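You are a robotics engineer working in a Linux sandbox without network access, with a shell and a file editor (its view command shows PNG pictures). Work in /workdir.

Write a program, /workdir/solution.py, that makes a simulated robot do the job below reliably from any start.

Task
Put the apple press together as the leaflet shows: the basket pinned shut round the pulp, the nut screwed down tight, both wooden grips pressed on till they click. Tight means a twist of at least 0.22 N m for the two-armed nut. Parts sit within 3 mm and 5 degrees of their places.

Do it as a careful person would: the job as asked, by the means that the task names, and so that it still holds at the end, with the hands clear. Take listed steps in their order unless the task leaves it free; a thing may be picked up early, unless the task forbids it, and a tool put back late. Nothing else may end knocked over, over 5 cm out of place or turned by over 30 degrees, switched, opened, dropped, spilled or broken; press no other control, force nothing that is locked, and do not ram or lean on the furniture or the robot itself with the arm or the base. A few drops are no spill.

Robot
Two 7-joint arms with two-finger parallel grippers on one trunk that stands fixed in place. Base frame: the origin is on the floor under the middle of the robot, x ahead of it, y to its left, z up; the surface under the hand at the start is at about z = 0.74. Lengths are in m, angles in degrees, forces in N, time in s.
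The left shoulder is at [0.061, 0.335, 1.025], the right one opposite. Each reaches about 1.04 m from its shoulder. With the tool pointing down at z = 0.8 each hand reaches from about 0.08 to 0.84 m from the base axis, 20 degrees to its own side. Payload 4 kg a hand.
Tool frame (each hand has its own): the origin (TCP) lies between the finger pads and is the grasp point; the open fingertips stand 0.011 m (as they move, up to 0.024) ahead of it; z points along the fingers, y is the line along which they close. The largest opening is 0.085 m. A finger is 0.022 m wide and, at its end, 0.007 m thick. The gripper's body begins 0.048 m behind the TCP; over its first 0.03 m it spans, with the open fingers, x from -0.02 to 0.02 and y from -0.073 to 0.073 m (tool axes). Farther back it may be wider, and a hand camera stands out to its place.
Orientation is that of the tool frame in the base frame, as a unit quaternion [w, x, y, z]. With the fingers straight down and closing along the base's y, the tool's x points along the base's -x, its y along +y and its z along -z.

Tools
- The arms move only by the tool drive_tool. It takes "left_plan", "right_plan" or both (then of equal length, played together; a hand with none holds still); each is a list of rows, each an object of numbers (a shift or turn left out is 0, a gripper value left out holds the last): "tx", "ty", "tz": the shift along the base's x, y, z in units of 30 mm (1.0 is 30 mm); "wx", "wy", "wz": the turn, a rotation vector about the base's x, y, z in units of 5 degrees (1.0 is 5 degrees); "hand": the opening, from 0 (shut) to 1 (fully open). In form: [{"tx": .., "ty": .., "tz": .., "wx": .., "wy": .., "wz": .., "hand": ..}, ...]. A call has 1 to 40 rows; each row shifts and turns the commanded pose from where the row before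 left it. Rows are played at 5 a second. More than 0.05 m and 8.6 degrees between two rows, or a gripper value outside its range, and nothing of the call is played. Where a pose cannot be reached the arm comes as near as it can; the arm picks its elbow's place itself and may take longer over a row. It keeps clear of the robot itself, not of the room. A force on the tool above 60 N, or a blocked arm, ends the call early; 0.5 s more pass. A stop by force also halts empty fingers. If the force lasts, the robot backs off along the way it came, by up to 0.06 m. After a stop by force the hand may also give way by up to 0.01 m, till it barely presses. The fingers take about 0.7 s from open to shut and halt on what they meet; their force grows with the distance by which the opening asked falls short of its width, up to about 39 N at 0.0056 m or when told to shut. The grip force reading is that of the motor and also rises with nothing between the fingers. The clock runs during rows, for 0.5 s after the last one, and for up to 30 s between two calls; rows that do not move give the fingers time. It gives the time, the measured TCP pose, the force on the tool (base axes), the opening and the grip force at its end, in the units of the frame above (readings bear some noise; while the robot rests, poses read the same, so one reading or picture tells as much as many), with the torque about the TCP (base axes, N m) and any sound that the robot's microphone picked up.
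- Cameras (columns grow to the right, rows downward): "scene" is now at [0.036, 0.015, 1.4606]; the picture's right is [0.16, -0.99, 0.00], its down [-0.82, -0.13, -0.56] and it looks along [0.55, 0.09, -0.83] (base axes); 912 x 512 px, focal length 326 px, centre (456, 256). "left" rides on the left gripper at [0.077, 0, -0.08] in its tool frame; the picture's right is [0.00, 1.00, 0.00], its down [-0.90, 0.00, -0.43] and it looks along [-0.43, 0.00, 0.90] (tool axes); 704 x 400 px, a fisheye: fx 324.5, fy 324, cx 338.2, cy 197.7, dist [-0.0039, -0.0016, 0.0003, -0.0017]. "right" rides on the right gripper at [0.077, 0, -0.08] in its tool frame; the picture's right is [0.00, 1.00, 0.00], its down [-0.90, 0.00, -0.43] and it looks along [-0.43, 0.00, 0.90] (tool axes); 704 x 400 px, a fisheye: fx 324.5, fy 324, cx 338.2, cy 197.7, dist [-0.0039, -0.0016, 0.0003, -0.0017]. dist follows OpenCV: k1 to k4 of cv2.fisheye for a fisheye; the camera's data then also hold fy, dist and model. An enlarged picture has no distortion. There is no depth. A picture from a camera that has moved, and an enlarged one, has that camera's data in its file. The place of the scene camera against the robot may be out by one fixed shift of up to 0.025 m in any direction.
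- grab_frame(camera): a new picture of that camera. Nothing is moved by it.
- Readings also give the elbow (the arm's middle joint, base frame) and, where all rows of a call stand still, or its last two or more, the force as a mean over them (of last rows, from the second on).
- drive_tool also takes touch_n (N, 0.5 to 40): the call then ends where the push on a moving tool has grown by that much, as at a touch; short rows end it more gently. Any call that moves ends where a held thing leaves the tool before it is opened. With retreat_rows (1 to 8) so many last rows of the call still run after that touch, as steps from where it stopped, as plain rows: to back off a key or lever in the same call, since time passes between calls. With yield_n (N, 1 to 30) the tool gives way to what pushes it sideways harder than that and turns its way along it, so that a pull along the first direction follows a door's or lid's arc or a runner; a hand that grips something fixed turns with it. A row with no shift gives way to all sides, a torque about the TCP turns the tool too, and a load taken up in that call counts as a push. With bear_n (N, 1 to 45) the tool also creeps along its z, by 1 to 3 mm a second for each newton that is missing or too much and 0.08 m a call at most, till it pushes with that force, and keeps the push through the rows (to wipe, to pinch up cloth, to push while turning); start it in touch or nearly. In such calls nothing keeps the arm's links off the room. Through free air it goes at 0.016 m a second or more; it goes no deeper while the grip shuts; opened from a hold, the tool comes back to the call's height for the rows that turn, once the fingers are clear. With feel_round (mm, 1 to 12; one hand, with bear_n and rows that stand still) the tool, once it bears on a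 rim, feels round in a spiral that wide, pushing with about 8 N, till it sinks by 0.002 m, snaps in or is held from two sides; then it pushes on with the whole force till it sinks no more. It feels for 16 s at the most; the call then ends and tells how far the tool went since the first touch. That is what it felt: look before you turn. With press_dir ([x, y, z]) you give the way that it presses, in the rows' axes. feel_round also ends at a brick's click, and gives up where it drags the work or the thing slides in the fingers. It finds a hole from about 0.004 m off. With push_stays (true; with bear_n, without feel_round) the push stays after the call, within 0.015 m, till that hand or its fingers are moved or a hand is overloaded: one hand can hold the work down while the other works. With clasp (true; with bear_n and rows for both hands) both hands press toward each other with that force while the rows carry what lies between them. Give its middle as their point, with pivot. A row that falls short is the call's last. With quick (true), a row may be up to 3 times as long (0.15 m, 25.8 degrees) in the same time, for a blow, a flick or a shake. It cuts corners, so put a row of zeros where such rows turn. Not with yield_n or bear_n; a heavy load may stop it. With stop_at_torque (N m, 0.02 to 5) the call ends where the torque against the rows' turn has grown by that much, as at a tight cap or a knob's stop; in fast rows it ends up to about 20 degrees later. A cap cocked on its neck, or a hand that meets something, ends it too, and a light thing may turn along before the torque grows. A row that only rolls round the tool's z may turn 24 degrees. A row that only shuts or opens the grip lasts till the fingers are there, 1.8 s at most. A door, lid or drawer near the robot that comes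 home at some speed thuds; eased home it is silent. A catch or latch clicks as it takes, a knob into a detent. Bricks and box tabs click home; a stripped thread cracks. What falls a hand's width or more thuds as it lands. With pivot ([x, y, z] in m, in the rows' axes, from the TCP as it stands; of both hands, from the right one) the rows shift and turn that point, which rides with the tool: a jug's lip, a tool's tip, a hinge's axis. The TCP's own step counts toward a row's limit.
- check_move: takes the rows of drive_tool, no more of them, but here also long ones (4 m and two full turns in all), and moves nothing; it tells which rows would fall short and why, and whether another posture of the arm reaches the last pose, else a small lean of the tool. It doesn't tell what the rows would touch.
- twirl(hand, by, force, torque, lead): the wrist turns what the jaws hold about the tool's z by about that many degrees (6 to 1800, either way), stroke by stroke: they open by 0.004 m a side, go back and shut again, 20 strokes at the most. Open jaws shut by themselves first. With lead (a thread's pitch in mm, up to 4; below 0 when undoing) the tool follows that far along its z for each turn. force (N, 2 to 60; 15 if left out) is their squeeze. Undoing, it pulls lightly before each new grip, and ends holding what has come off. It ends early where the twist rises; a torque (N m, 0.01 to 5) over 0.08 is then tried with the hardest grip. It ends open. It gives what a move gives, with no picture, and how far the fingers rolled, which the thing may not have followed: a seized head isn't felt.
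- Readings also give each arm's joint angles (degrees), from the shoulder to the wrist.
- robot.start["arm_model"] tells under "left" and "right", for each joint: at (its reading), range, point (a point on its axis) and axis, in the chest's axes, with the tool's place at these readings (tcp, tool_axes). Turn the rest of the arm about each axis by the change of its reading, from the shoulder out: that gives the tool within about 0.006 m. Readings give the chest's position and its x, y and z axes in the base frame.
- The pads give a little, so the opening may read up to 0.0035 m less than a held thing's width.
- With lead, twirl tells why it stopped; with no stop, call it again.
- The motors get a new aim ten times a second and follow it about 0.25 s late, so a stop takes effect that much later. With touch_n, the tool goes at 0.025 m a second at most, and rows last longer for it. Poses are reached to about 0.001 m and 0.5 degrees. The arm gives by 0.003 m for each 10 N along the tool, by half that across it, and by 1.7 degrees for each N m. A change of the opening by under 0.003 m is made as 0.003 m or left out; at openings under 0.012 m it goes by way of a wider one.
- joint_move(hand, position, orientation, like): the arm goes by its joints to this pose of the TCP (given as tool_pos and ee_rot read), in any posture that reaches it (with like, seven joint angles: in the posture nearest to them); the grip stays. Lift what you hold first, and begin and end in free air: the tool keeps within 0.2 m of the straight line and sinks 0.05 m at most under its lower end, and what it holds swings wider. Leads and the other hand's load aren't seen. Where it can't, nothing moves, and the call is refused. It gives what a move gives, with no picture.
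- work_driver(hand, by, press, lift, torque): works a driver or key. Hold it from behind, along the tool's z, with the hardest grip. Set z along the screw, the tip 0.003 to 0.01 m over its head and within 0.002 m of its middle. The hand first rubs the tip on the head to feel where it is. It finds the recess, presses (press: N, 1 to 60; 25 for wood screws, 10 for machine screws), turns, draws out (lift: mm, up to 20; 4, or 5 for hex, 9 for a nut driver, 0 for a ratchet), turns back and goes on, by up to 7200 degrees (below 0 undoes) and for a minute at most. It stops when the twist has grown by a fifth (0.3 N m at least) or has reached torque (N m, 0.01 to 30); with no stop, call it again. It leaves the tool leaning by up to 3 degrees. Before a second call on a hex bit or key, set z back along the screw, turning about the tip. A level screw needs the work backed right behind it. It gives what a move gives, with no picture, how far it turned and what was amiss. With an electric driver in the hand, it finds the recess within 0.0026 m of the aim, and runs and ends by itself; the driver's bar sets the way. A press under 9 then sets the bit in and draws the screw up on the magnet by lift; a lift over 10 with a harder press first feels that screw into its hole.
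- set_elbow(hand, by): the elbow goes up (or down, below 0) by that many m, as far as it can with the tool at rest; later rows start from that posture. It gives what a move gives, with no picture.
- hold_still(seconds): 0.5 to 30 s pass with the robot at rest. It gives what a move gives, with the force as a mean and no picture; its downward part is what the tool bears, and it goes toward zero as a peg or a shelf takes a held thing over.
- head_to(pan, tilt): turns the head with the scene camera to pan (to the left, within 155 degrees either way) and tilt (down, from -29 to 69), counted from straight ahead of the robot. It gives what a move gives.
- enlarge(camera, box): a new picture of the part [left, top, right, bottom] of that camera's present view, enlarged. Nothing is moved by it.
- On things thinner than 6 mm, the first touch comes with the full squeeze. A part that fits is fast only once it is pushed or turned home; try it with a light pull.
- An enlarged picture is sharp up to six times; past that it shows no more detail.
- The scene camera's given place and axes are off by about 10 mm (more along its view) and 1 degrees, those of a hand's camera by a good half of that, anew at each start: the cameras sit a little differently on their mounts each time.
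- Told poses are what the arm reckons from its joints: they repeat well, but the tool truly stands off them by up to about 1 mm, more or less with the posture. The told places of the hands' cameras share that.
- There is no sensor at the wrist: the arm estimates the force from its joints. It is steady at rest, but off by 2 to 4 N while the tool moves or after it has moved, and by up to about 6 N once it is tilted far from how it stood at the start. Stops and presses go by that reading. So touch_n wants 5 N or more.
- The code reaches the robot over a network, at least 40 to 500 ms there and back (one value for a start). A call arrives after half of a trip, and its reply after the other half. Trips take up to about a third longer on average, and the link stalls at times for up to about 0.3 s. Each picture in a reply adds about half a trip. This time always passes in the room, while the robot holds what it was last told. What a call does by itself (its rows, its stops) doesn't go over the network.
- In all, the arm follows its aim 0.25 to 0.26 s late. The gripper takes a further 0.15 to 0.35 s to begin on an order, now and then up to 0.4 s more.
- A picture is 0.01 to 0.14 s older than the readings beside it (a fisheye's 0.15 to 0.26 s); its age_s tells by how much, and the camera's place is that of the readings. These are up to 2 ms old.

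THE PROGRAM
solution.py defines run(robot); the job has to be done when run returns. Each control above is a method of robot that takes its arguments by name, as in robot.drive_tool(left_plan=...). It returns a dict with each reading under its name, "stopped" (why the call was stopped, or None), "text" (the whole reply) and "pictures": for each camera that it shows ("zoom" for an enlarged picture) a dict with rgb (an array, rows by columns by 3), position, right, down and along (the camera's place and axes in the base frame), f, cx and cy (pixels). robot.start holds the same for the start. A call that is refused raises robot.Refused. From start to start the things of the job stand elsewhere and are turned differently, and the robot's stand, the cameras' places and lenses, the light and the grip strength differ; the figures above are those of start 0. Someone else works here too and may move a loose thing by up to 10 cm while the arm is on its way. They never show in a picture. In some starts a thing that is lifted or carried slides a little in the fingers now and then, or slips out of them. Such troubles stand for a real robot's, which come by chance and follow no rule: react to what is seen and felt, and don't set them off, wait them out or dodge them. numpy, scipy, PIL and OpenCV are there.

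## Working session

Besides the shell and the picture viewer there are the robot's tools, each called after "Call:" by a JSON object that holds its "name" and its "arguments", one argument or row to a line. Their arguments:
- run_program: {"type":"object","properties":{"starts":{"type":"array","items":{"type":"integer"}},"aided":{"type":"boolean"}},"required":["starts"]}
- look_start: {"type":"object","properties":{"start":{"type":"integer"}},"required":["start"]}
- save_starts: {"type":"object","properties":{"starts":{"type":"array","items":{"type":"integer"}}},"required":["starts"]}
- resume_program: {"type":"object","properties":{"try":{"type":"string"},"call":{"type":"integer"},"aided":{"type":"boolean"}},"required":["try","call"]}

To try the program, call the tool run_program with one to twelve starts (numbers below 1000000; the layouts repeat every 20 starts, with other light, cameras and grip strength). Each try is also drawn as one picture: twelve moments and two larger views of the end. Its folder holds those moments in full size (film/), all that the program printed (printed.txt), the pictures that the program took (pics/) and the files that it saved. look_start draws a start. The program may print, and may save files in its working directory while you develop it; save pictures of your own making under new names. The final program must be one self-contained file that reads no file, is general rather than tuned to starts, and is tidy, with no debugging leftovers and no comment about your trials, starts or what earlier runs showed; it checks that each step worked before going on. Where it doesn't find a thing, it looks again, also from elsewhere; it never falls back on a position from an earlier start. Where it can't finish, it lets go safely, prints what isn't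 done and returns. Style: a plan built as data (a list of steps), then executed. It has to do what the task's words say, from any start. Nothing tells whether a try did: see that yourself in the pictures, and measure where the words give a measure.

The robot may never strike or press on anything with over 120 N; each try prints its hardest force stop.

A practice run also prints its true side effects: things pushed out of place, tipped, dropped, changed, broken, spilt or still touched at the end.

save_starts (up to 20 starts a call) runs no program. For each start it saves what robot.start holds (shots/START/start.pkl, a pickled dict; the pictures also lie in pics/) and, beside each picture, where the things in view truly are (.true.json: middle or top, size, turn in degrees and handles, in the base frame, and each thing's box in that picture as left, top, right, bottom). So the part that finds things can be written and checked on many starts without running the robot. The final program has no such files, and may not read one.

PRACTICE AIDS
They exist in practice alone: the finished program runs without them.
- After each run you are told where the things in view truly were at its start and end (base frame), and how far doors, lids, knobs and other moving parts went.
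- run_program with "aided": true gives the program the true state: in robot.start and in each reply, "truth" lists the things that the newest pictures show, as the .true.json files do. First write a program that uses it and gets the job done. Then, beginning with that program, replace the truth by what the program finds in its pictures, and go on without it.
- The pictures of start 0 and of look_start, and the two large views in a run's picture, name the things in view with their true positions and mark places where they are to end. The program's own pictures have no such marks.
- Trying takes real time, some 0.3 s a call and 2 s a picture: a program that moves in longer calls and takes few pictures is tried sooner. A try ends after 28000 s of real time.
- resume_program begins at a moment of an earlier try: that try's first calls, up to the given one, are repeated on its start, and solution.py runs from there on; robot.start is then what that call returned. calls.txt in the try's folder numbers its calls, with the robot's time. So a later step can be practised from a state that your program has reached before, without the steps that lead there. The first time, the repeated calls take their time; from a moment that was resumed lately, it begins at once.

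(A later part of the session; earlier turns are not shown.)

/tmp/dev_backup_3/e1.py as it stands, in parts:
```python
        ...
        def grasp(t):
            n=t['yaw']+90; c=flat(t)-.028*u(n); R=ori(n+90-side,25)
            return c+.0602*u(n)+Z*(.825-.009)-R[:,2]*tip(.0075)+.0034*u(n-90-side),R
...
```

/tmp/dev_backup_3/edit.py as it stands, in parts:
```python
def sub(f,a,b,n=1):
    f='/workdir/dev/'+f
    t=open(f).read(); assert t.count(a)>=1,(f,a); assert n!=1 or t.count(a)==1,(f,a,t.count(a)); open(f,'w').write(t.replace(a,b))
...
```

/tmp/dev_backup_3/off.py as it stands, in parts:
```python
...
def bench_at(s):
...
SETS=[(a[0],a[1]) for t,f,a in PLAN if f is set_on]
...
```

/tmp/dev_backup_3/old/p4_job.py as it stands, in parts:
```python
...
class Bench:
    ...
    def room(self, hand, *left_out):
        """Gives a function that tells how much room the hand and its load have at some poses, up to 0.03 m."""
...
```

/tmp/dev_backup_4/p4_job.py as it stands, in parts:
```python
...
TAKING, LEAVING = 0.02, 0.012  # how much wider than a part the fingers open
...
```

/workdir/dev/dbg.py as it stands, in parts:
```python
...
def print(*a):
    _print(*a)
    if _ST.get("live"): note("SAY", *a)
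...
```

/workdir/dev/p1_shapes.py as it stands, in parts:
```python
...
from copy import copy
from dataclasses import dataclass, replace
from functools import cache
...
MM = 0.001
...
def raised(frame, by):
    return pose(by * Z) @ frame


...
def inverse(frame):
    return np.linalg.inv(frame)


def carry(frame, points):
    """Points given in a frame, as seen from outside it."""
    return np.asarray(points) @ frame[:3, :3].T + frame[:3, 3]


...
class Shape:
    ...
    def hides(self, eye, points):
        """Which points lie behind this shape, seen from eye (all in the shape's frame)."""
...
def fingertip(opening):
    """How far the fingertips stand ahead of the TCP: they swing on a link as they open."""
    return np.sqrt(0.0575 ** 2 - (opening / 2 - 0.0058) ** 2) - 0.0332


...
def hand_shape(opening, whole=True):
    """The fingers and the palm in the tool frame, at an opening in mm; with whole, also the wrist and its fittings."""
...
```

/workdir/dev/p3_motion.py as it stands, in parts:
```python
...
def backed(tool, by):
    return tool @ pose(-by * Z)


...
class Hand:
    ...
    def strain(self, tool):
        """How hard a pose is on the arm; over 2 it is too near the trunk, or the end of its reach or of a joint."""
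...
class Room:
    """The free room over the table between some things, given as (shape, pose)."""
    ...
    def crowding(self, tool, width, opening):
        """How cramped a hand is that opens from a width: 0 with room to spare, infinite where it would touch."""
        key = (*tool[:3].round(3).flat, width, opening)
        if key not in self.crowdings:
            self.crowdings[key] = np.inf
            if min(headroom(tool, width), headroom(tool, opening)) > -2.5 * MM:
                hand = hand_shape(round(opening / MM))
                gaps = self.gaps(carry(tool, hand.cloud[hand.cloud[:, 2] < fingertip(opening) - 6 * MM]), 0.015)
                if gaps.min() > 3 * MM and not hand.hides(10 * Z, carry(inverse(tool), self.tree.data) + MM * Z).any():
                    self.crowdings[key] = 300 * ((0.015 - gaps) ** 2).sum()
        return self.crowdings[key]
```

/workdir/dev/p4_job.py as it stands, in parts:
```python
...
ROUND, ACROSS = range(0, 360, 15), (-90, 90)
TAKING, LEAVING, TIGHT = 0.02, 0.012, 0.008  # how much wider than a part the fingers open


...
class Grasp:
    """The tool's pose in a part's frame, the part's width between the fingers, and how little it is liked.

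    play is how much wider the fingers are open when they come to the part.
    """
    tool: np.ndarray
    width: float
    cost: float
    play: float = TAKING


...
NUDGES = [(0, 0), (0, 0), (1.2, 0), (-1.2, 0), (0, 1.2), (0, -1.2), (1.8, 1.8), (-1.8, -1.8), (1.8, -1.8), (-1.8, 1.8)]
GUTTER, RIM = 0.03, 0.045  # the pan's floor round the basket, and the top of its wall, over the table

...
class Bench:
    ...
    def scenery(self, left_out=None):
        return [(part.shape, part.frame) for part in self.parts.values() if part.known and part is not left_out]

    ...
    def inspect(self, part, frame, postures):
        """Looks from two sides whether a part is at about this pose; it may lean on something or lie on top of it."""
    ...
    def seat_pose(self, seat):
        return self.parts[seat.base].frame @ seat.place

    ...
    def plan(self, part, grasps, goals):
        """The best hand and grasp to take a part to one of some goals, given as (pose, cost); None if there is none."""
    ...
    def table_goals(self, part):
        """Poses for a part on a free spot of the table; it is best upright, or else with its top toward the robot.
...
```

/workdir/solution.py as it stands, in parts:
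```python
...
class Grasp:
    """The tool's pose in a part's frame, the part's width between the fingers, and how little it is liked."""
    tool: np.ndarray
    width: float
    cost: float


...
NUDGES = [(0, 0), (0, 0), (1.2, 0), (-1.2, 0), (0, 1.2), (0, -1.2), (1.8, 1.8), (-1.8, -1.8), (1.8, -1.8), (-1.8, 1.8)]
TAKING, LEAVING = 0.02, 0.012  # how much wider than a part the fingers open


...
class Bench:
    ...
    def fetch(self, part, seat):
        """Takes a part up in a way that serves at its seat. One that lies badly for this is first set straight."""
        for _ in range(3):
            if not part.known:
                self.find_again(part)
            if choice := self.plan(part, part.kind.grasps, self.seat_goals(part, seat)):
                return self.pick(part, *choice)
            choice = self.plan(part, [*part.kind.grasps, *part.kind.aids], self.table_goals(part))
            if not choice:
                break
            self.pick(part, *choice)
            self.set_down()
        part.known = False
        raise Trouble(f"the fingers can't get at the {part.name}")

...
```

```bash
cd /workdir/dev && sed -n 380,760p p4_job.py; cat t10.py; cat t40.py; cat chaos.py chaos2.py build.sh
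```

```text
        pan, last = self.pan, self.pan.frame
        for _ in range(2):
            view = self.hand.look(carry(pan.frame, 0.08 * Z), 0.13)
            fit = self.fit([view], pan, pan.frame, (4, 4, 0, 0, 0, 0 if self.parts["nut"].fitted else 2))
            if fit.quality > pan.kind.proof:
                self.move_pan(fit.frame)
                return view
            self.move_pan(locate_pan([self.hand.look(last[:3, 3], 0.25)], last, 0.12))
        self.move_pan(last)
        raise Trouble("the pan isn't where it was")

    def view_press(self):
        """Brings the camera over the press, turning the hand no more than is needed, and looks through open fingers."""
        hand = self.hand
        yaw = lean_and_yaw(hand.tool)[1]
        tools = {turn: camera_over(self.pan.frame[:3, 3], 1.11, yaw + turn, 20) for turn in range(-180, 180, 15)}
        self.travel(tools[min(tools, key=lambda turn: hand.strain(tools[turn]) + abs(turn) / 200 + self.whim())])
        hand.spread(WIDEST)
        return self.see_press()

    def see_upright(self, view, part, frame):
        """Fits a part that stands on the press at about this pose, however it is turned."""
        turned = [frame @ at(0, 0, 0, yaw) for yaw in part.kind.turns]
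        likeliest = search(view, part.shape, turned, grid(), part.kind.margin * MM)[0][1]
        return best_fit(self.fit([view], part, start, (3, 3, 2, 2, 2, 8)) for start in (frame, likeliest))

    def seat_pose(self, seat):
        return self.parts[seat.base].frame @ seat.place

    def sits(self, part, seat):
        """Looks whether a part sits on its seat; if it does, it counts as a part of the press from then on."""
        view, place = self.view_press(), self.seat_pose(seat)
        yaw = bearing((inverse(place) @ part.frame)[:3, 0]) if len(part.kind.turns) > 1 else 0
        place = place @ at(0, 0, 0, yaw)
        fit = best_fit((self.see_upright(view, part, raised(place, lift * MM)) for lift in (0, 8, 16)), lead=0.06)
        part.known = fit.quality > 0.6 and outline(view, part, fit.frame) > 0.1
        if not part.known:
            return False
        error = inverse(place) @ fit.frame
        part.fitted = apart(place, fit.frame) < 4 * MM and error[2, 3] < seat.slack + 2 * MM and tilt(error) < 5
        part.frame = fit.frame
        return part.fitted

    # Handling things

    def cost(self, hand, room, frame, grasp, wider):
        """How hard it is to have a hand at a grasp of a part at this pose; infinite where it can't be done."""
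        tool = frame @ grasp.tool
        strain = hand.strain(raised(tool, 0.05)) if tool[2, 2] < 0.2 else np.inf
        if strain > 2 or hand.strain(backed(tool, 0.06)) > 3:
            return np.inf
        return strain + 5 * abs(tool[2, 1]) + room.crowding(tool, grasp.width, grasp.width + wider)

    def is_hopeless(self, tool):
        """Whether the fingers have twice missed a part at this place, coming from this side."""
        return sum(np.linalg.norm((tool - miss)[:3, 3]) < 0.01 and angle_between(tool[:3, 2], miss[:3, 2]) < 10
                   for miss in self.misses) > 1

    def plan(self, part, grasps, goals):
        """The best hand and grasp to take a part to one of some goals, given as (pose, cost); None if there is none."""
        room, best, least = Room(self.scenery(part)), None, np.inf
        grasps = [grasp for grasp in grasps if not self.is_hopeless(part.frame @ grasp.tool)]
        for hand in self.hands.values():
            for grasp in grasps:
                taking = grasp.cost + self.whim() + self.cost(hand, room, part.frame, grasp, grasp.play)
                for goal, extra in goals:
                    if taking + extra < least:
                        cost = taking + extra + self.cost(hand, room, goal, grasp, LEAVING)
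                        best, least = ((hand, grasp), cost) if cost < least else (best, least)
        return best

    def best_goal(self, goals):
        """Of some goals for the load, given as (pose, cost), the one that suits the hand best."""
        hand = self.hand
        room, grasp = Room(self.scenery(hand.load)), Grasp(inverse(hand.hold), round(hand.opening, 3), 0)
        return min(goals, key=lambda goal: (goal[1] + self.cost(hand, room, goal[0], grasp, LEAVING),
                                            hand.strain(goal[0] @ grasp.tool) - 5 * (goal[0] @ grasp.tool)[2, 3]))[0]

    def seat_goals(self, part, seat):
        return [(self.seat_pose(seat) @ at(0, 0, 0, yaw), 0) for yaw in part.kind.turns]

    def table_goals(self, part):
        """Poses for a part on a free spot of the table; it is best upright, or else with its top toward the robot.

        Chance decides among those that are about as good, so that a part isn't set down awkwardly time after time.
        """
        others = cKDTree(np.concatenate([carry(frame, shape.cloud)[:, :2] for shape, frame in self.scenery(part)]))
        spots = np.array([(x, y) for x in np.arange(0.52, 0.63, 0.02) for y in np.arange(-0.3, 0.5, 0.02)])
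        merits = np.minimum(others.query(spots)[0] - part.shape.radius, 0.07)
        spot = spots[np.argmax(merits - 0.1 * np.linalg.norm(spots - part.middle[:2], axis=1))]
        postures = sum(part.kind.falls, part.kind.rests or [pose(TABLE * Z)])
        rests = [rest @ at(0, 0, 0, yaw) for rest in postures for yaw in part.kind.turns]
        return [(pose((*spot, 0)) @ rest, angle_between(rest[:3, 2], 2 * Z - X) / 6 + 0.5 * self.chance.random())
                for rest in rests if abs(part.shape.lowest(rest) - TABLE) < MM]

    def fetch(self, part, seat):
        """Takes a part up in a way that serves at its seat. One that lies badly for this is first set straight."""
        for _ in range(3):
            if not part.known:
                self.find_again(part)
            if choice := self.plan(part, part.kind.grasps, self.seat_goals(part, seat)):
                return self.pick(part, *choice)
            grasps = [*part.kind.grasps, *part.kind.aids]
            grasps += [replace(grasp, play=TIGHT, cost=grasp.cost + 2) for grasp in grasps]
            choice = self.plan(part, grasps, self.table_goals(part))
            if not choice:
                break
            self.pick(part, *choice)
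            self.set_down()
        part.known = False
        raise Trouble(f"the fingers can't get at the {part.name}")

    def pick(self, part, hand, grasp):
        self.use(hand).spread(grasp.width + grasp.play)
        expected = part.frame
        self.misses.append(expected @ grasp.tool)  # it counts as one until it has succeeded
        self.travel(backed(expected @ grasp.tool, 0.07))
        view = self.look_at(part, expected)
        if not self.accept(view, part, self.fit([view], part, expected, leeway(expected))):
            raise Trouble(f"the {part.name} isn't where it was")
        goal = part.frame @ grasp.tool
        goal = raised(goal, max(-headroom(goal, grasp.width), 0))
        hand.move(backed(goal, 0.05))
        if hand.feel(goal, 5 * MM) < 3 * MM:
            hand.spread(0)
            if abs(hand.opening - grasp.width) < 4 * MM:
                hand.load, hand.hold = part, inverse(hand.tool) @ part.frame
                if self.see_load():
                    self.misses.pop()
                    return self.lift()
            hand.spread(grasp.width + grasp.play)
        part.known = False
        hand.move(backed(hand.tool, 0.07))
        raise Trouble(f"the fingers missed the {part.name}")

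    def lift(self):
        """Lifts the load a little. One that lies under the pan or in its gutter is first drawn out from there."""
        hand = self.hand
        points = carry(hand.load.frame, hand.load.shape.cloud)
        in_gutter = points[:, 2].min() > TABLE + GUTTER - 4 * MM
        low = points[points[:, 2] < TABLE + (RIM if in_gutter else GUTTER - 4 * MM)]
        pan, shift = cKDTree(carry(self.pan.frame, PAN.cloud)[:, :2]), np.zeros(3)
        while len(low) and pan.query((low + shift)[:, :2])[0].min() < 6 * MM:
            shift += 5 * MM * toward(bearing(hand.load.middle - self.pan.frame[:3, 3]))
        start = raised(hand.tool, RIM - GUTTER if in_gutter else 2 * MM)
        hand.move(start, pose(shift) @ start, raised(pose(shift) @ start, 0.013), step=0.005)

    def see_load(self):
        """Measures how the part lies in the fingers, where it may have slid. Tells whether it was seen there."""
        hand, part = self.hand, self.hand.load
        view = hand.look(part.middle, 1.15 * part.shape.radius + 0.005)
        fit = self.fit([view], part, part.frame, (1.5, 0.5, 3, 1, 2, 1.5), axes=hand.tool, reach=3 * MM)
        if fit.quality < 0.8:
            slid = [self.fit([view], part, raised(part.frame, drop * MM), (3, 1, 3, 2, 6, 2), axes=hand.tool)
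                    for drop in (4, 0, -4, -8, -12)]
            slid = [other for other in slid if part.shape.lowest(other.frame) > TABLE - 2 * MM]
            fit = best_fit([fit, *slid], lead=0.05)
        if fit.quality > 0.5:
            part.frame, hand.hold = fit.frame, inverse(hand.tool) @ fit.frame
        return fit.quality > 0.5

    def see_work(self, base):
        """Measures the load and the part that it goes on from one viewpoint, so that the camera's errors cancel."""
        view = self.see_press()
        if base is not self.pan:
            fit = self.fit([view], base, base.frame, (2, 2, 1, 0, 0, 2))
            base.frame = fit.frame if fit.quality > 0.5 else base.frame
        if not self.see_load():
            raise Trouble(f"the {self.hand.load.name} has shifted in the fingers")

    def lower(self, seat):
        """Brings the load over its seat and feels it down; where it lands high, it is tried again a little aside."""
        hand, part, base = self.hand, self.hand.load, self.parts[seat.base]
        place = inverse(base.frame) @ self.best_goal(self.seat_goals(part, seat))
        self.travel(base.frame @ place @ inverse(hand.hold), hovering=True)
        for count, (x, y) in enumerate(NUDGES):
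            self.see_work(base)
            goal = base.frame @ at(x, y, 0) @ place @ inverse(hand.hold)
            hand.move(levelled(goal, hand.tool[2, 3]))
            hand.feel(raised(goal, -4 * MM), force=min(6 + count, 10))
            self.see_load()
            error = inverse(base.frame @ place) @ part.frame
            if error[2, 3] < seat.slack and np.linalg.norm(error[:2, 3]) < 4 * MM:
                return
            hand.move(raised(hand.tool, 8 * MM))
        raise Trouble(f"the {part.name} doesn't go down onto its seat")

    def let_go(self):
        self.hand.spread(self.hand.opening + LEAVING)
        self.hand.move(backed(self.hand.tool, 0.04))

    def set_down(self):
        """Puts the load, if there is one, on a free spot of the table, or else straight down if the arm stays stuck."""
        hand = self.hand
        if hand and (part := self.use(hand).load):
            goal = self.best_goal(self.table_goals(part)) @ inverse(hand.hold)
            try:
                self.travel(goal, hovering=True)
            except Trouble:
                if self.setbacks < 4 or not hand.load:
                    raise
                goal = levelled(hand.tool, TABLE)
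            hand.feel(raised(goal, -4 * MM))
            self.let_go()
            part.known = False


# ---------------------------------------------------------------------------------------- steps

STIRS = pinches(42, (0, 0, 5), yaws=(0, 180))
PLAY = 48  # how far the fingers turn from there before they meet the nut's arms
FIRM, HARD = 0.33, 0.47  # N m; the nut is tight at 0.22, and the torque reading is rough


def find_pan(bench):
    pan = bench.pan
    for spot in OVERLOOKS:
        view = bench.overlook(spot)
        score, frame = search(view, PAN, [pose((*spot, TABLE))], grid(0.2, 8 * MM), 6 * MM)[0]
        if score > 0.4:
            pan.frame, pan.known = locate_pan([view], frame, 0.015), True
            return
    raise Trouble("the pan is nowhere to be seen")


def calibrate(bench, side):
    """Learns how a hand's camera sits on its mount, from views of the pan from several sides."""
    if bench.setbacks:
        find_pan(bench)
    hand, pan, views = bench.use(bench.hands[side]), bench.pan, []
    middle = carry(pan.frame, 0.08 * Z)
    yaw = hand.easy_yaw(middle)
    for turn in (-100, -40, 40, 100):
        tool = pose(turn=15 * toward(yaw + 90)) @ pointing(yaw + turn + 30 * bench.whim())
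        bench.travel(camera_on(middle, 0.27, tool), hovering=True)
        views.append(hand.look(middle, 0.14))
    start = locate_pan(views, pan.frame, 0.03)
    fit = best_fit(refine(views, PAN, start, (10, 10, 0.3, 0, 0, 3), reach=reach * MM, mount_spread=(6, 6, 12, 1, 1, 1))
                   for reach in (12, 20, 28))
    if fit.quality < 0.62:
        raise Trouble(f"the pictures of the {side} camera don't agree on the pan")
    pan.frame, hand.mount = levelled(fit.frame, TABLE), hand.mount @ fit.change


def find_parts(bench):
    """Finds what stands on the table. A part that is missed here is searched for again when its turn comes."""
    bench.find([bench.parts["leaflet"]], np.roll(OVERLOOKS, -3, 0)[:4])
    bench.find([part for part in bench.parts.values() if part.name != "leaflet"], np.roll(OVERLOOKS, -1, 0))


def set_on(bench, name, seat):
    """Puts a part on its seat. One that was lost right over it may have dropped into place."""
    part = bench.parts[name]
    lost_there = not part.known and part.frame is not None and apart(part.frame, bench.seat_pose(seat)) < 0.03
    if lost_there and bench.sits(part, seat):
        return
    bench.fetch(part, seat)
    bench.lower(seat)
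    bench.let_go()
    part.known = False
    if not bench.sits(part, seat):
        raise Trouble(f"the {name} doesn't sit on its seat")


def stir(hand, nut, by, step):
    """Sets the open fingers on both sides of the nut's hub and pushes its arms round by up to so much.

    Gives the torque that stopped the stroke, or 0 if it ran to its end.
    """
    start = max((nut.frame @ grasp.tool for grasp in STIRS), key=lambda tool: wrap(hand.wrist(tool) + 50))
    hand.spread(STIRS[0].width)
    hand.move(levelled(start, hand.tool[2, 3]), raised(start, 0.02))
    if hand.feel(start, 4 * MM) > 3 * MM:
        hand.move(raised(start, 0.04))
        raise Trouble("the fingers don't get in beside the nut's arms")
    by, turned, unloaded = np.clip(hand.wrist(start) + 110 - PLAY, 30, by), -PLAY, hand.torque
    for _ in range(4):  # a stop before the fingers meet the arms is a false one
        ran = hand.roll(turned - by, step, stop_at_torque=FIRM)
        turned = wrap(lean_and_yaw(start)[1] - lean_and_yaw(hand.tool)[1] - 120) + 120 - PLAY
        if turned > -6:
            break
    torque = 0 if ran else max(hand.torque - unloaded, FIRM)
    nut.frame = nut.frame @ at(0, 0, -turned / 180, -max(turned, 0))
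    hand.roll(8)
    hand.move(raised(hand.tool, 0.03))
    return torque


def screw_down(bench, height):
    """Turns the nut down half a turn at a stroke, until it meets a hard torque, or a firm one three times running."""
    nut, pan = bench.parts["nut"], bench.pan
    hand = bench.use(min(bench.hands.values(), key=lambda hand: min(hand.strain(nut.frame @ g.tool) for g in STIRS)))
    view, stops, tight = bench.view_press(), 0, False
    for _ in range(36):
        fit = bench.see_upright(view, nut, nut.frame)
        if fit.quality < 0.5:
            raise Trouble("the nut can't be made out")
        place = inverse(pan.frame) @ fit.frame
        over = max(place[2, 3] / MM - height, 0)
        nut.frame = pan.frame @ at(0, 0, height + over * (not tight), bearing(place[:3, 0]))
        if tight and over > 3:
            raise Trouble("the nut jams before it is down")
        if tight:
            return
        torque = stir(hand, nut, 30, 2.5) if stops else stir(hand, nut, 180, 6)
        stops = stops + 1 if torque else 0
        tight = torque > HARD or stops == 3
        view = bench.view_press() if tight else bench.see_press()
    raise Trouble("the nut doesn't get tight")


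def press_home(bench, name, seat):
    """Presses on a grip with the shut fingertips until it snaps onto its stud."""
    room = Room(bench.scenery(bench.parts[name]))
    options = [(hand, push) for hand in bench.hands.values() for push in pinches(0, (0, 0, 42))]
    hand, push = min(options, key=lambda option: bench.cost(option[0], room, bench.seat_pose(seat), option[1], 0))
    bench.use(hand).spread(0)
    goal, snaps = bench.seat_pose(seat) @ push.tool, hand.snaps
    bench.travel(raised(goal, seat.slack + 0.008))
    for force in (18, 24, 30):
        hand.feel(raised(goal, -0.012), 1.5 * MM, force)
        hand.move(raised(hand.tool, 0.015))
        if hand.snaps > snaps:
            return
    raise Trouble(f"the {name} doesn't click")


STUDS = [Seat("nut", at(end, 0, 20), slack=12 * MM) for end in (53, -53)]
PLAN = [
    ("find the pan", find_pan, ()),
    ("calibrate the right camera", calibrate, ("right",)),
    ("calibrate the left camera", calibrate, ("left",)),
    ("find the parts", find_parts, ()),
    ("set the black-eyed half at the back", set_on, ("black-eyed half", Seat("pan", at(-1, 0, 30, 180)))),
    ("set the red-eyed half at the spout", set_on, ("red-eyed half", Seat("pan", at(1, 0, 30)))),
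    ("pin one side of the basket", set_on, ("first pin", Seat("pan", at(0.5, 80, 71)))),
    ("pin the other side of the basket", set_on, ("second pin", Seat("pan", at(0.5, -80, 71)))),
    ("lay the disc on the pulp", set_on, ("disc", Seat("pan", at(0, 0, 90)))),
    ("put on the first spacer", set_on, ("first spacer", Seat("pan", at(0, 0, 122)))),
    ("put on the second spacer", set_on, ("second spacer", Seat("pan", at(0, 0, 137)))),
    ("put on the washer", set_on, ("washer", Seat("pan", at(0, 0, 152)))),
    ("set the nut on the thread", set_on, ("nut", Seat("pan", at(0, 0, 172)))),
    ("screw the nut down tight", screw_down, (160,)),
    ("set the first grip on its stud", set_on, ("first grip", STUDS[0])),
    ("press the first grip home", press_home, ("first grip", STUDS[0])),
    ("set the second grip on its stud", set_on, ("second grip", STUDS[1])),
    ("press the second grip home", press_home, ("second grip", STUDS[1])),
]


def attempt(bench, action, *arguments):
    """Tries an action a few times, each time with empty hands. Tells whether it succeeded."""
    for bench.setbacks in range(6):
        try:
            bench.set_down()
            action(bench, *arguments)
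            return True
        except Trouble as trouble:
            print(f"Setback: {trouble}.")
    return False


def run(robot):
    bench, steps = Bench(robot), list(PLAN)
    while steps and attempt(bench, steps[0][1], *steps[0][2]):
        steps.pop(0)
    attempt(bench, Bench.park)
    print("Not done: " + "; ".join(title for title, _, _ in steps) + "." if steps else "The press is put together.")
from off import *
print(len(hand_shape(30).cloud))
for s in range(0,20):
    b=bench_at(s); out=[]
    for name,seat in SETS:
        p=b.parts[name]
        if p.known:
            t0=time.time(); c=b.plan(p,p.kind.grasps,b.seat_goals(p,seat))
            if not c: out.append(name[-6:]+':NONE')
            else:
                h,g=c; room=Room(b.scenery(p)); c1=b.cost(h,room,p.frame,g,TAKING); c2=min(b.cost(h,room,G,g,LEAVING) for G,_ in b.seat_goals(p,seat))
                out.append('%s%.0f %.1f/%.1f'%(h.side[0],180-tilt(g.tool),c1,c2))
        else: out.append('?')
        seat_it(b,name,seat,s*37)
    print(s,' | '.join(out))
# Monte Carlo: pins lying in the gutter / near the pan; plan, then judge with dense geometry
from off import *
from multiprocessing import Pool
DENSE={}; WHAT=[]
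def dense(shape):
    if id(shape) not in DENSE: DENSE[id(shape)]=cover(shape.quads,(1 if shape is not LEAFLET else 4)*MM)
    return DENSE[id(shape)]
def boxes(opening):
    gap,tip=opening/2,fingertip(opening*MM)/MM; B=[((-20,20),(-40,40),(-80,-48))]
    for s in (-1,1):
        B+=[((-11,11),(s*gap,s*(gap+7)),(tip-20,tip)),((-13,13),(s*gap,s*(gap+15)),(tip-38,tip-18)),((-19,19),(s*gap,s*(gap+33)),(tip-62,tip-38)),((-19,19),(s*20,s*(62+.28*gap)),(-80,tip-62))]
    B+=[((-40,40),(-45,45),(-140,-78)),((40,97),(-20,20),(-115,-82)),((40,100),(-62,62),(-190,-125)),((-55,-40),(-22,22),(-140,-83))]
    return np.sort(np.array(B,float),2)
def short(b,p,goal,opening):
    "how far before the goal the hand first touches (mm)"
    worst=-9; what=None
    for s,F in b.scenery(p):
        if np.linalg.norm(carry(F,s.middle)-goal[:3,3])>s.radius+.25: continue
        q=carry(inverse(goal)@F,dense(s))/MM
        for i,((x0,x1),(y0,y1),(z0,z1)) in enumerate(boxes(opening/MM)):
            m=(q[:,0]>x0)&(q[:,0]<x1)&(q[:,1]>y0)&(q[:,1]<y1)&(q[:,2]>z0-50)&(q[:,2]<z1)
            if m.any() and z1-q[m,2].min()>worst:
                worst=z1-q[m,2].min(); deep=np.minimum(np.minimum(q[m,0]-x0,x1-q[m,0]),np.minimum(q[m,1]-y0,y1-q[m,1])).max()
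                what=([n for n,x in globals().items() if x is s and n.isupper()][0][:5],'palm pad f2 f3 f4 pad f2 f3 f4 wrist cam mount plate'.split()[i],'at' if (q[m,2]>z0).any() else 'way','%d/%.0f'%(worst,deep))
    (x0,x1),(y0,y1),(z0,z1)=boxes(opening/MM)[1]; low=min(carry(goal,np.array([x,s*y,z1])*MM)[2] for x in (x0,x1) for y in (y0,y1) for s in (1,-1))
    if (TABLE-low)/MM/max(-goal[2,2],.05)>worst: worst=(TABLE-low)/MM/max(-goal[2,2],.05); what=('table','%d'%worst)
    WHAT.append(what) if worst>=3 else None
    return worst
PD=cover(PIN.quads,1*MM)/MM
def inside(P):
    r=np.hypot(P[:,0],P[:,1]); z=P[:,2]
    return ((r<64)|((r<65.7)&(z>44)&(z<57))|((r>87)&(r<92)&(z<42.8))).any()
def gutter_pose(rng):
    while True:
        r,phi=rng.uniform(66,80),rng.choice([rng.uniform(10,45),rng.uniform(45,90)])*rng.choice([1,-1])
        for slope in np.arange(0,45,1.):
            F=at(r,0,0,np.sign(phi)*90-phi)@pose(turn=-(90+slope)*Y)@at(0,0,-54); P=carry(F,PD*MM)/MM; dz=30-P[:,2].min(); P[:,2]+=dz
            if not inside(P): break
        else: continue
        if slope<8 or slope>30: continue
        return at(0,0,dz,-rng.uniform(30,150))@F,slope
def case(a):
    mode,i=a; rng=np.random.default_rng(i); b=bench_at(i%20)
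    for name,seat in SETS[:2]: seat_it(b,name,seat)
    p=b.parts['first pin']; seat=SETS[2][1]; room=Room(b.scenery(p)); info=0
    if mode=='gutter': F,info=gutter_pose(rng); F=b.pan.frame@F
    elif mode=='head': F=b.pan.frame@at(0,0,0,rng.choice([rng.uniform(30,75),rng.uniform(105,150)]))@at(rng.uniform(73.5,79.5),0,84)@pose(turn=180*Y)
    else:
        while True:
            lo,hi=(98,135) if mode=='near' else (135,260)
            info=rng.uniform(lo,hi); az=rng.uniform(20,160) if mode!='right' else rng.uniform(200,340)
            if mode=='pulp': info=rng.uniform(15,48)
            F=pose(b.pan.frame[:3,3]*(1,1,0)+info*MM*toward(az)+(mode=='pulp')*.09*Z,rng.uniform(0,360)*Z)@resting(PIN,90*Y,[0])[0]
            P=carry(F,PIN.cloud)
            if mode=='pulp':
                rr=np.linalg.norm(P[:,:2]-b.pan.frame[:2,3],axis=1)
                if rr.min()>.008 and rr.max()<.0565: break
            elif room.gaps(P,.02).min()>.002 and P[:,0].min()>.28: break
    d=inverse(b.pan.frame)@F; mid=carry(d,PIN.middle); info='r%.0f/az%.0f/ax%.0f/t%.0f'%(np.linalg.norm(mid[:2])/MM,bearing(mid),wrap(bearing(d[:3,2])-bearing(mid)),tilt(F))
    p.frame,p.known=F,True; out=''; WHAT.clear()
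    for b.setbacks in range(1,6):
        c=choose(b,p,seat)
        if not c:
            out+='N'
            if out.endswith('NN'): break
            continue
        h,g=c; goal=F@g.tool; goal=raised(goal,max(-headroom(goal,g.width),0))
        d=short(b,p,goal,g.width+getattr(g,'play',TAKING))
        if d<3: return out+'+',info,round(g.width*1000),round(180-tilt(g.tool)),round(d,1),WHAT[:1]
        out+='m'; b.misses.append(goal)
    return out,info,0,0,0,WHAT[:1]
def choose(b,p,seat):
    G=[*p.kind.grasps,*p.kind.aids]
    if 'TIGHT' in globals(): G+=[replace(g,play=TIGHT,cost=g.cost+2) for g in G]
    return b.plan(p,p.kind.grasps,b.seat_goals(p,seat)) or b.plan(p,G,b.table_goals(p))
IDS=range(80)
exec(os.environ.get('X',''))
if __name__=='__main__':
    from collections import Counter
    with Pool(os.cpu_count()) as P:
        for mode in sys.argv[1:]:
            t0=time.time(); R=P.map(case,[(mode,i) for i in IDS],2)
            print(mode,'ok %d/80'%sum(r[0].endswith('+') for r in R),dict(Counter(r[0] for r in R)),'|',dict(Counter(r[2:4] for r in R if r[2])),'| fails',' '.join(sorted(r[1] for r in R if not r[2])),'%.0fs'%(time.time()-t0))
            print('    first misses:',' '.join(':'.join(r[5][0]) for r in R if r[5]))


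# ===== dev: forced drops =====
_CH = dict(p=0.6, lo=0.115, hi=9, done=set(), rng=None, names=None)
_lower0, _drive0 = Bench.lower, Hand.drive
def _lower(s, seat):
    h, name = s.hand, s.hand.load.name
    if _CH["rng"] is None: _CH["rng"] = np.random.default_rng(int(h.robot.start["pictures"]["scene"]["rgb"].sum()) + _CH.get("seed", 0))
    if name not in _CH["done"] and (not _CH["names"] or name in _CH["names"]) and _CH["rng"].random() < _CH["p"]: _CH["armed"] = s
    _CH["done"].add(name)
    try: _lower0(s, seat)
    finally: _CH["armed"] = None
def _drive(h, rows, **o):
    b = _CH.get("armed")
    if b and h.load:
        _CH["armed"] = b if len(rows) == 40 else None
        P = h.load.middle + np.cumsum([[r.get(k, 0) * .03 for k in ("tx", "ty", "tz")] for r in rows], 0)
        d = np.linalg.norm(P[:, :2] - b.pan.frame[:2, 3], axis=1) - (0.04 if "half" in h.load.name and _CH["lo"] > .1 else 0)
        ok = [i for i in range(len(rows) - 2) if _CH["lo"] < d[min(i + 2, len(d) - 1)] < _CH["hi"]]
        if ok:
            k = int(_CH["rng"].choice(ok)); rows = [dict(r) for r in (rows + [{"tx": 0.}] * 6)[:min(k + 7, 40)]]
            rows[k]["hand"] = float((h.opening + .007) / WIDEST); rows[min(k + 4, len(rows) - 1)]["hand"] = 0.
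            note("CHAOS", h.load.name, "row", k, np.round(P[k + 2] * 1000), "r %.0f" % (d[k + 2] * 1000))
            part = h.load; _drive0(h, rows); h.load = None; part.known = False
            raise Trouble("the %s was dropped" % part.name)
    return _drive0(h, rows, **o)
Bench.lower, Hand.drive = _lower, _drive

_CH.update(p=1, lo=0.093, hi=0.118, names=("first pin", "second pin"), seed=7)
_lower1 = Bench.lower
def _lower2(s, seat):
    name = s.hand.load.name
    if name in _CH["names"] and _CH["left"] > 0: _CH["left"] -= 1; _CH["done"].discard(name); _CH["again"] = True
    return _lower1(s, seat)
Bench.lower = _lower2
_CH["left"] = 0
def run(robot):
    bench = Bench(robot)
    for title, f, a in PLAN[:6]: attempt(bench, f, *a)
    for title, f, a in PLAN[6:8][::-1]:
        _CH["left"] = 3; tries = 0
        while tries < 5 and _ST["t"] < 1300:
            _CH["again"] = False; bench.setbacks = tries + 1 if bench.parts[a[0]].known is False else 0
            note("STEP", a[0], tries, "call", _ST["n"])
            try: bench.set_down(); f(bench, *a); print("OK", a[0]); break
            except Trouble as t:
                tries = 0 if _CH["again"] else tries + 1
                note("SAY Setback:", t)
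        else: print("FAILED" if tries >= 5 else "TIME", a[0]); return
cd /workdir/dev; cat p1_shapes.py p2_vision.py p3_motion.py p4_job.py "$@" dbg.py > ../solution.py; python -c "exec(open('../solution.py').read()); print('ok', CAMERA)"
```

```bash
cd /workdir/dev && cat off.py && cat > t41.py <<'EOF'
from off import *
b=bench_at(0)
name,seat=SETS[0]; p=b.parts[name]; room=Room(b.scenery(p))
for h in b.hands.values():
  for g in p.kind.grasps:
    for lab,F,w in (('pick',p.frame,TAKING),('seat',b.seat_pose(seat),LEAVING)):
        tool=F@g.tool; op=g.width+w; hand=hand_shape(round(op/MM))
        gaps=room.gaps(carry(tool, hand.cloud[hand.cloud[:, 2] < fingertip(op) - 6 * MM]), 0.015)
        q=carry(inverse(tool), room.tree.data)+MM*Z; m=hand.hides(10*Z,q)
        print(h.side,lab,'strain %.1f back %.1f gap %.1f hid %d'%(h.strain(raised(tool,.05)),h.strain(backed(tool,.06)),gaps.min()/MM,m.sum()), np.round(q[m][:3]/MM).tolist(), np.round(room.tree.data[m][:1]/MM).tolist())
EOF
python t41.py
```

```text
from rp import *
from rp import _truth_frame,_ST
import json,types
def bench_at(s):
    st=pickle.load(open(f'/workdir/shots/{s}/start.pkl','rb'))
    b=Bench(types.SimpleNamespace(start=st))
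    T={}
    for f in glob.glob(f'/workdir/shots/{s}/**/*.true.json',recursive=True):
        j=json.load(open(f)); j=j if isinstance(j,list) else j.get('things',j)
        for t in j: T[(t['name'],tuple(t['centre']))]=t
    for t in T.values():
        n,F=_truth_frame(t)
        if n:
            p=next((p for p in b.parts.values() if p.shape is globals()[n] and not p.known),None)
            if p: p.frame,p.known=F,True
    return b
SETS=[(a[0],a[1]) for t,f,a in PLAN if f is set_on]
def seat_it(b,name,seat,yaw=0):
    p=b.parts[name]; p.frame=b.seat_pose(seat); p.known=p.fitted=True
    if name=='nut': p.frame=b.pan.frame@at(0,0,160,yaw)
left pick strain 0.8 back 1.1 gap 15.0 hid 0 [] []
left seat strain 0.6 back 0.8 gap 3.2 hid 1 [[18.0, -64.0, -41.0]] [[524.0, 105.0, 905.0]]
left pick strain 0.0 back 0.0 gap 15.0 hid 0 [] []
left seat strain 0.1 back 0.1 gap 3.2 hid 1 [[18.0, 59.0, -41.0]] [[532.0, 119.0, 905.0]]
left pick strain 0.7 back 0.6 gap 15.0 hid 0 [] []
left seat strain 0.2 back 0.2 gap 3.1 hid 1 [[-18.0, -59.0, -41.0]] [[532.0, 119.0, 905.0]]
left pick strain 0.1 back 0.3 gap 15.0 hid 0 [] []
left seat strain 0.4 back 0.6 gap 3.1 hid 1 [[-18.0, 64.0, -41.0]] [[524.0, 105.0, 905.0]]
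right pick strain 102.8 back 96.6 gap 15.0 hid 0 [] []
right seat strain 0.0 back 0.0 gap 3.2 hid 1 [[18.0, -64.0, -41.0]] [[524.0, 105.0, 905.0]]
right pick strain 499.2 back 611.6 gap 15.0 hid 0 [] []
right seat strain 40.4 back 60.4 gap 3.2 hid 1 [[18.0, 59.0, -41.0]] [[532.0, 119.0, 905.0]]
right pick strain 498.9 back 611.3 gap 15.0 hid 0 [] []
right seat strain 38.1 back 57.9 gap 3.1 hid 1 [[-18.0, -59.0, -41.0]] [[532.0, 119.0, 905.0]]
right pick strain 103.1 back 96.9 gap 15.0 hid 0 [] []
right seat strain 2.3 back 2.1 gap 3.1 hid 1 [[-18.0, 64.0, -41.0]] [[524.0, 105.0, 905.0]]
```

```bash
cd /workdir/dev && python - <<'EOF'
from edit import *
import inspect, edit
print(inspect.getsource(edit))
EOF
cat p2_vision.py | head -60
```

```text
def sub(f,a,b,n=1):
    f='/workdir/dev/'+f
    t=open(f).read(); assert t.count(a)>=1,(f,a); assert n!=1 or t.count(a)==1,(f,a,t.count(a)); open(f,'w').write(t.replace(a,b))
def between(f,a,b,new):
    "replaces from the start of a up to (not including) b"
    f='/workdir/dev/'+f
    t=open(f).read(); assert t.count(a)==1,(a,t.count(a)); i=t.index(a); j=t.index(b,i+len(a)); open(f,'w').write(t[:i]+new+t[j:])



# --------------------------------------------------------------------------------------- vision

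# Middle and spread of log(red / green), log(blue / green) and log(brightness), in a picture
# that is balanced so that the table reads TABLE_RGB.
TABLE_RGB = np.array([120, 150, 120])
COLOURS = {
    "table": ((-0.21, -0.21, -0.2), (0.035, 0.06, 0.6)),
    "wood": ((0.24, -0.5, -0.6), (0.1, 0.12, 0.6)),
    "brown": ((0.28, -0.31, -0.9), (0.12, 0.09, 0.35)),
    "red": ((0.88, -0.18, -1.0), (0.27, 0.12, 0.6)),
    "black": ((-0.06, -0.14, -1.8), (0.09, 0.1, 0.45)),
    "steel": ((-0.05, -0.15, -0.2), (0.04, 0.07, 0.5)),
    "brass": ((0.17, -1.15, -0.6), (0.16, 0.23, 0.6)),
    "paper": ((-0.04, -0.13, 0.25), (0.05, 0.07, 0.3)),
}


def table_colour(rgb, expected=None):
    """The colour of the table in a picture: of its green pixels, or of those with the expected hue."""
    pixels = rgb[::4, ::4].reshape(-1, 3).astype(float)
    pixels = pixels[pixels.min(1) > 50]
    if expected is None:
        return np.median(pixels[pixels.argmax(1) == 1], 0)
    alike = pixels[np.ptp(np.log(pixels / expected), axis=1) < 0.06]
    return expected * np.median(alike / expected) if len(alike) > rgb.size / 500 else expected


def sample(image, pixels):
    flat = pixels.reshape(-1, pixels.shape[-2], 2).astype(np.float32)
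    values = cv2.remap(image, flat, None, cv2.INTER_LINEAR, borderMode=cv2.BORDER_REPLICATE)
    return values.reshape(pixels.shape[:-1] + image.shape[2:])


class View:
    """An enlarged picture with its camera. mount corrects the camera's told pose; fingers is (shape, pose)."""

    def __init__(self, picture, mount, table, fingers):
        self.lens, self.mount, self.fingers = picture, mount, fingers
        self.told = np.eye(4)
        self.told[:3] = np.column_stack([picture[key] for key in ("right", "down", "along", "position")])
        self.rgb = cv2.GaussianBlur((picture["rgb"] * TABLE_RGB / table + 6).astype(np.float32), (0, 0), 0.9)
        red, green, blue = np.moveaxis(self.rgb, 2, 0)
        self.features = np.log(np.stack([red / green, blue / green, (red + green + blue) / 408], 2))
        self.maps = {}

    @property
    def eye(self):
        return (self.told @ self.mount)[:3, 3]

    def project(self, points, change=np.eye(4)):
        lens, seen = self.lens, carry(inverse(self.told @ self.mount @ change), points)
        return seen[..., :2] / np.maximum(seen[..., 2:], MM) * lens["f"] + (lens["cx"], lens["cy"])

    def shows(self, points):
        pixels = self.project(points)
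        return ((pixels > 3) & (pixels < np.array(self.rgb.shape[1::-1]) - 4)).all(-1)

    def likeness(self, colour):
```

```bash
cd /workdir/dev && python - <<'EOF'
from edit import *
sub('p1_shapes.py','from dataclasses import dataclass, replace','from dataclasses import dataclass')
sub('p4_job.py','TAKING, LEAVING, TIGHT = 0.02, 0.012, 0.008  # how much wider than a part the fingers open\n','')
sub('p4_job.py','GUTTER, RIM = 0.03','TAKING, LEAVING = 0.02, 0.012  # how much wider than a part the fingers open\nGUTTER, RIM = 0.03')
sub('p4_job.py','''    """The tool's pose in a part's frame, the part's width between the fingers, and how little it is liked.

    play is how much wider the fingers are open when they come to the part.
    """
''','''    """The tool's pose in a part's frame, the part's width between the fingers, and how little it is liked."""
''')
sub('p4_job.py','    play: float = TAKING\n','')
sub('p4_job.py','grasp.play','TAKING',0)
sub('p4_job.py','''            grasps = [*part.kind.grasps, *part.kind.aids]
            grasps += [replace(grasp, play=TIGHT, cost=grasp.cost + 2) for grasp in grasps]
            choice = self.plan(part, grasps, self.table_goals(part))
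''','''            choice = self.plan(part, [*part.kind.grasps, *part.kind.aids], self.table_goals(part))
''')
sub('p3_motion.py','''                if gaps.min() > 3 * MM and not hand.hides(10 * Z, carry(inverse(tool), self.tree.data) + MM * Z).any():
''','''                if gaps.min() > 3 * MM and hand.hides(10 * Z, carry(inverse(tool), self.tree.data) + MM * Z).sum() < 3:
''')
EOF
sh build.sh; cp final_v1.py ../solution.py; head -5 rp.py; python t10.py > /tmp/t10_new.txt; diff /tmp/t10_old.txt /tmp/t10_new.txt | head -12; wc -l /tmp/t10_new.txt; grep -c NONE /tmp/t10_new.txt /tmp/t10_old.txt
```

```text
ok [[ 0.   -0.9  -0.43  0.08]
 [ 1.    0.    0.    0.  ]
 [ 0.   -0.43  0.9  -0.08]
 [ 0.    0.    0.    1.  ]]
# offline helpers on a recorded run
import glob,pickle,sys,os,time
src=''.join(open('/workdir/dev/'+f).read() for f in ('p1_shapes.py','p2_vision.py','p3_motion.py','p4_job.py','dbg.py'))
exec(src)
from sheet import sheet
4c4
< 2 l25 0.1/0.3 | r25 0.4/0.3 | l0 0.0/0.2 | l0 0.0/0.1 | r25 0.0/0.1 | r0 0.0/0.0 | r0 0.0/0.0 | r0 0.1/0.1 | r0 0.1/0.1 | r0 0.0/0.0 | r25 0.0/0.0
---
> 2 l25 0.1/0.3 | r25 0.4/0.3 | l0 0.0/0.2 | l0 0.1/0.1 | r25 0.0/0.1 | r0 0.0/0.0 | r0 0.0/0.0 | r0 0.1/0.1 | r0 0.1/0.1 | r0 0.0/0.0 | r25 0.0/0.0
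21 /tmp/t10_new.txt
/tmp/t10_new.txt:0
/tmp/t10_old.txt:0
```

```bash
cd /workdir/dev && timeout 570 python t40.py gutter head near far right 2>&1 | cut -c1-900
```

```text
gutter ok 78/80 {'+': 73, 'NN': 2, 'mm+': 5} | {(6, 90): 27, (6, 130): 28, (6, 150): 23} | fails r82/az-69/ax122/t105 r83/az-81/ax119/t119 88s
    first misses: RED_H:f3:at:3/2 PAN:pad:at:6/2 BLACK:pad:at:6/1 RED_H:f3:at:5/2 BLACK:f3:at:17/1
head ok 73/80 {'+': 59, 'mm+': 12, 'm+': 2, 'mmNN': 3, 'mmmmN': 1, 'NN': 2, 'mmmmm': 1} | {(6, 130): 62, (6, 150): 10, (6, 90): 1} | fails r74/az108/ax-0/t180 r74/az137/ax-0/t180 r75/az145/ax0/t180 r75/az72/ax-0/t180 r75/az72/ax0/t180 r76/az108/ax0/t180 r78/az106/ax0/t180 118s
    first misses: RED_H:pad:at:6/3 RED_H:pad:at:4/3 BLACK:pad:at:4/3 RED_H:pad:at:4/3 RED_H:pad:at:5/3 BLACK:pad:at:6/3 RED_H:pad:at:3/2 BLACK:pad:at:5/3 RED_H:pad:at:6/3 RED_H:pad:at:5/3 BLACK:pad:at:3/2 BLACK:pad:at:9/3 RED_H:pad:at:5/3 BLACK:pad:at:8/3 BLACK:pad:at:4/2 BLACK:pad:at:3/2 RED_H:pad:at:3/3 RED_H:pad:at:6/3 RED_H:pad:at:5/2
near ok 77/80 {'+': 77, 'mmNN': 1, 'NN': 2} | {(54, 90): 23, (6, 90): 15, (6, 150): 1, (15, 45): 10, (15, 90): 7, (15, 135): 4, (15, 60): 9, (15, 30): 8} | fails r103/az-101/ax127/t90 r107/az-26/ax-84/t90 r125/az-156/ax-29/t90 48s
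    first misses: PAN:f2:at:7/1
far ok 79/80 {'+': 79, 'NN': 1} | {(54, 90): 15, (15, 45): 26, (15, 60): 21, (15, 30): 13, (15, 90): 4} | fails r250/az-155/ax-58/t90 34s
    first misses: 
right ok 79/80 {'+': 78, 'mm+': 1, 'NN': 1} | {(15, 90): 14, (15, 60): 20, (54, 90): 26, (15, 45): 12, (6, 90): 6, (15, 135): 1} | fails r236/az160/ax-92/t90 48s
    first misses: BLACK:f4:way:72/1
```

```bash
cd /workdir/dev && sh build.sh chaos.py chaos2.py
```

```text
ok [[ 0.   -0.9  -0.43  0.08]
 [ 1.    0.    0.    0.  ]
 [ 0.   -0.43  0.9  -0.08]
 [ 0.    0.    0.    1.  ]]
```

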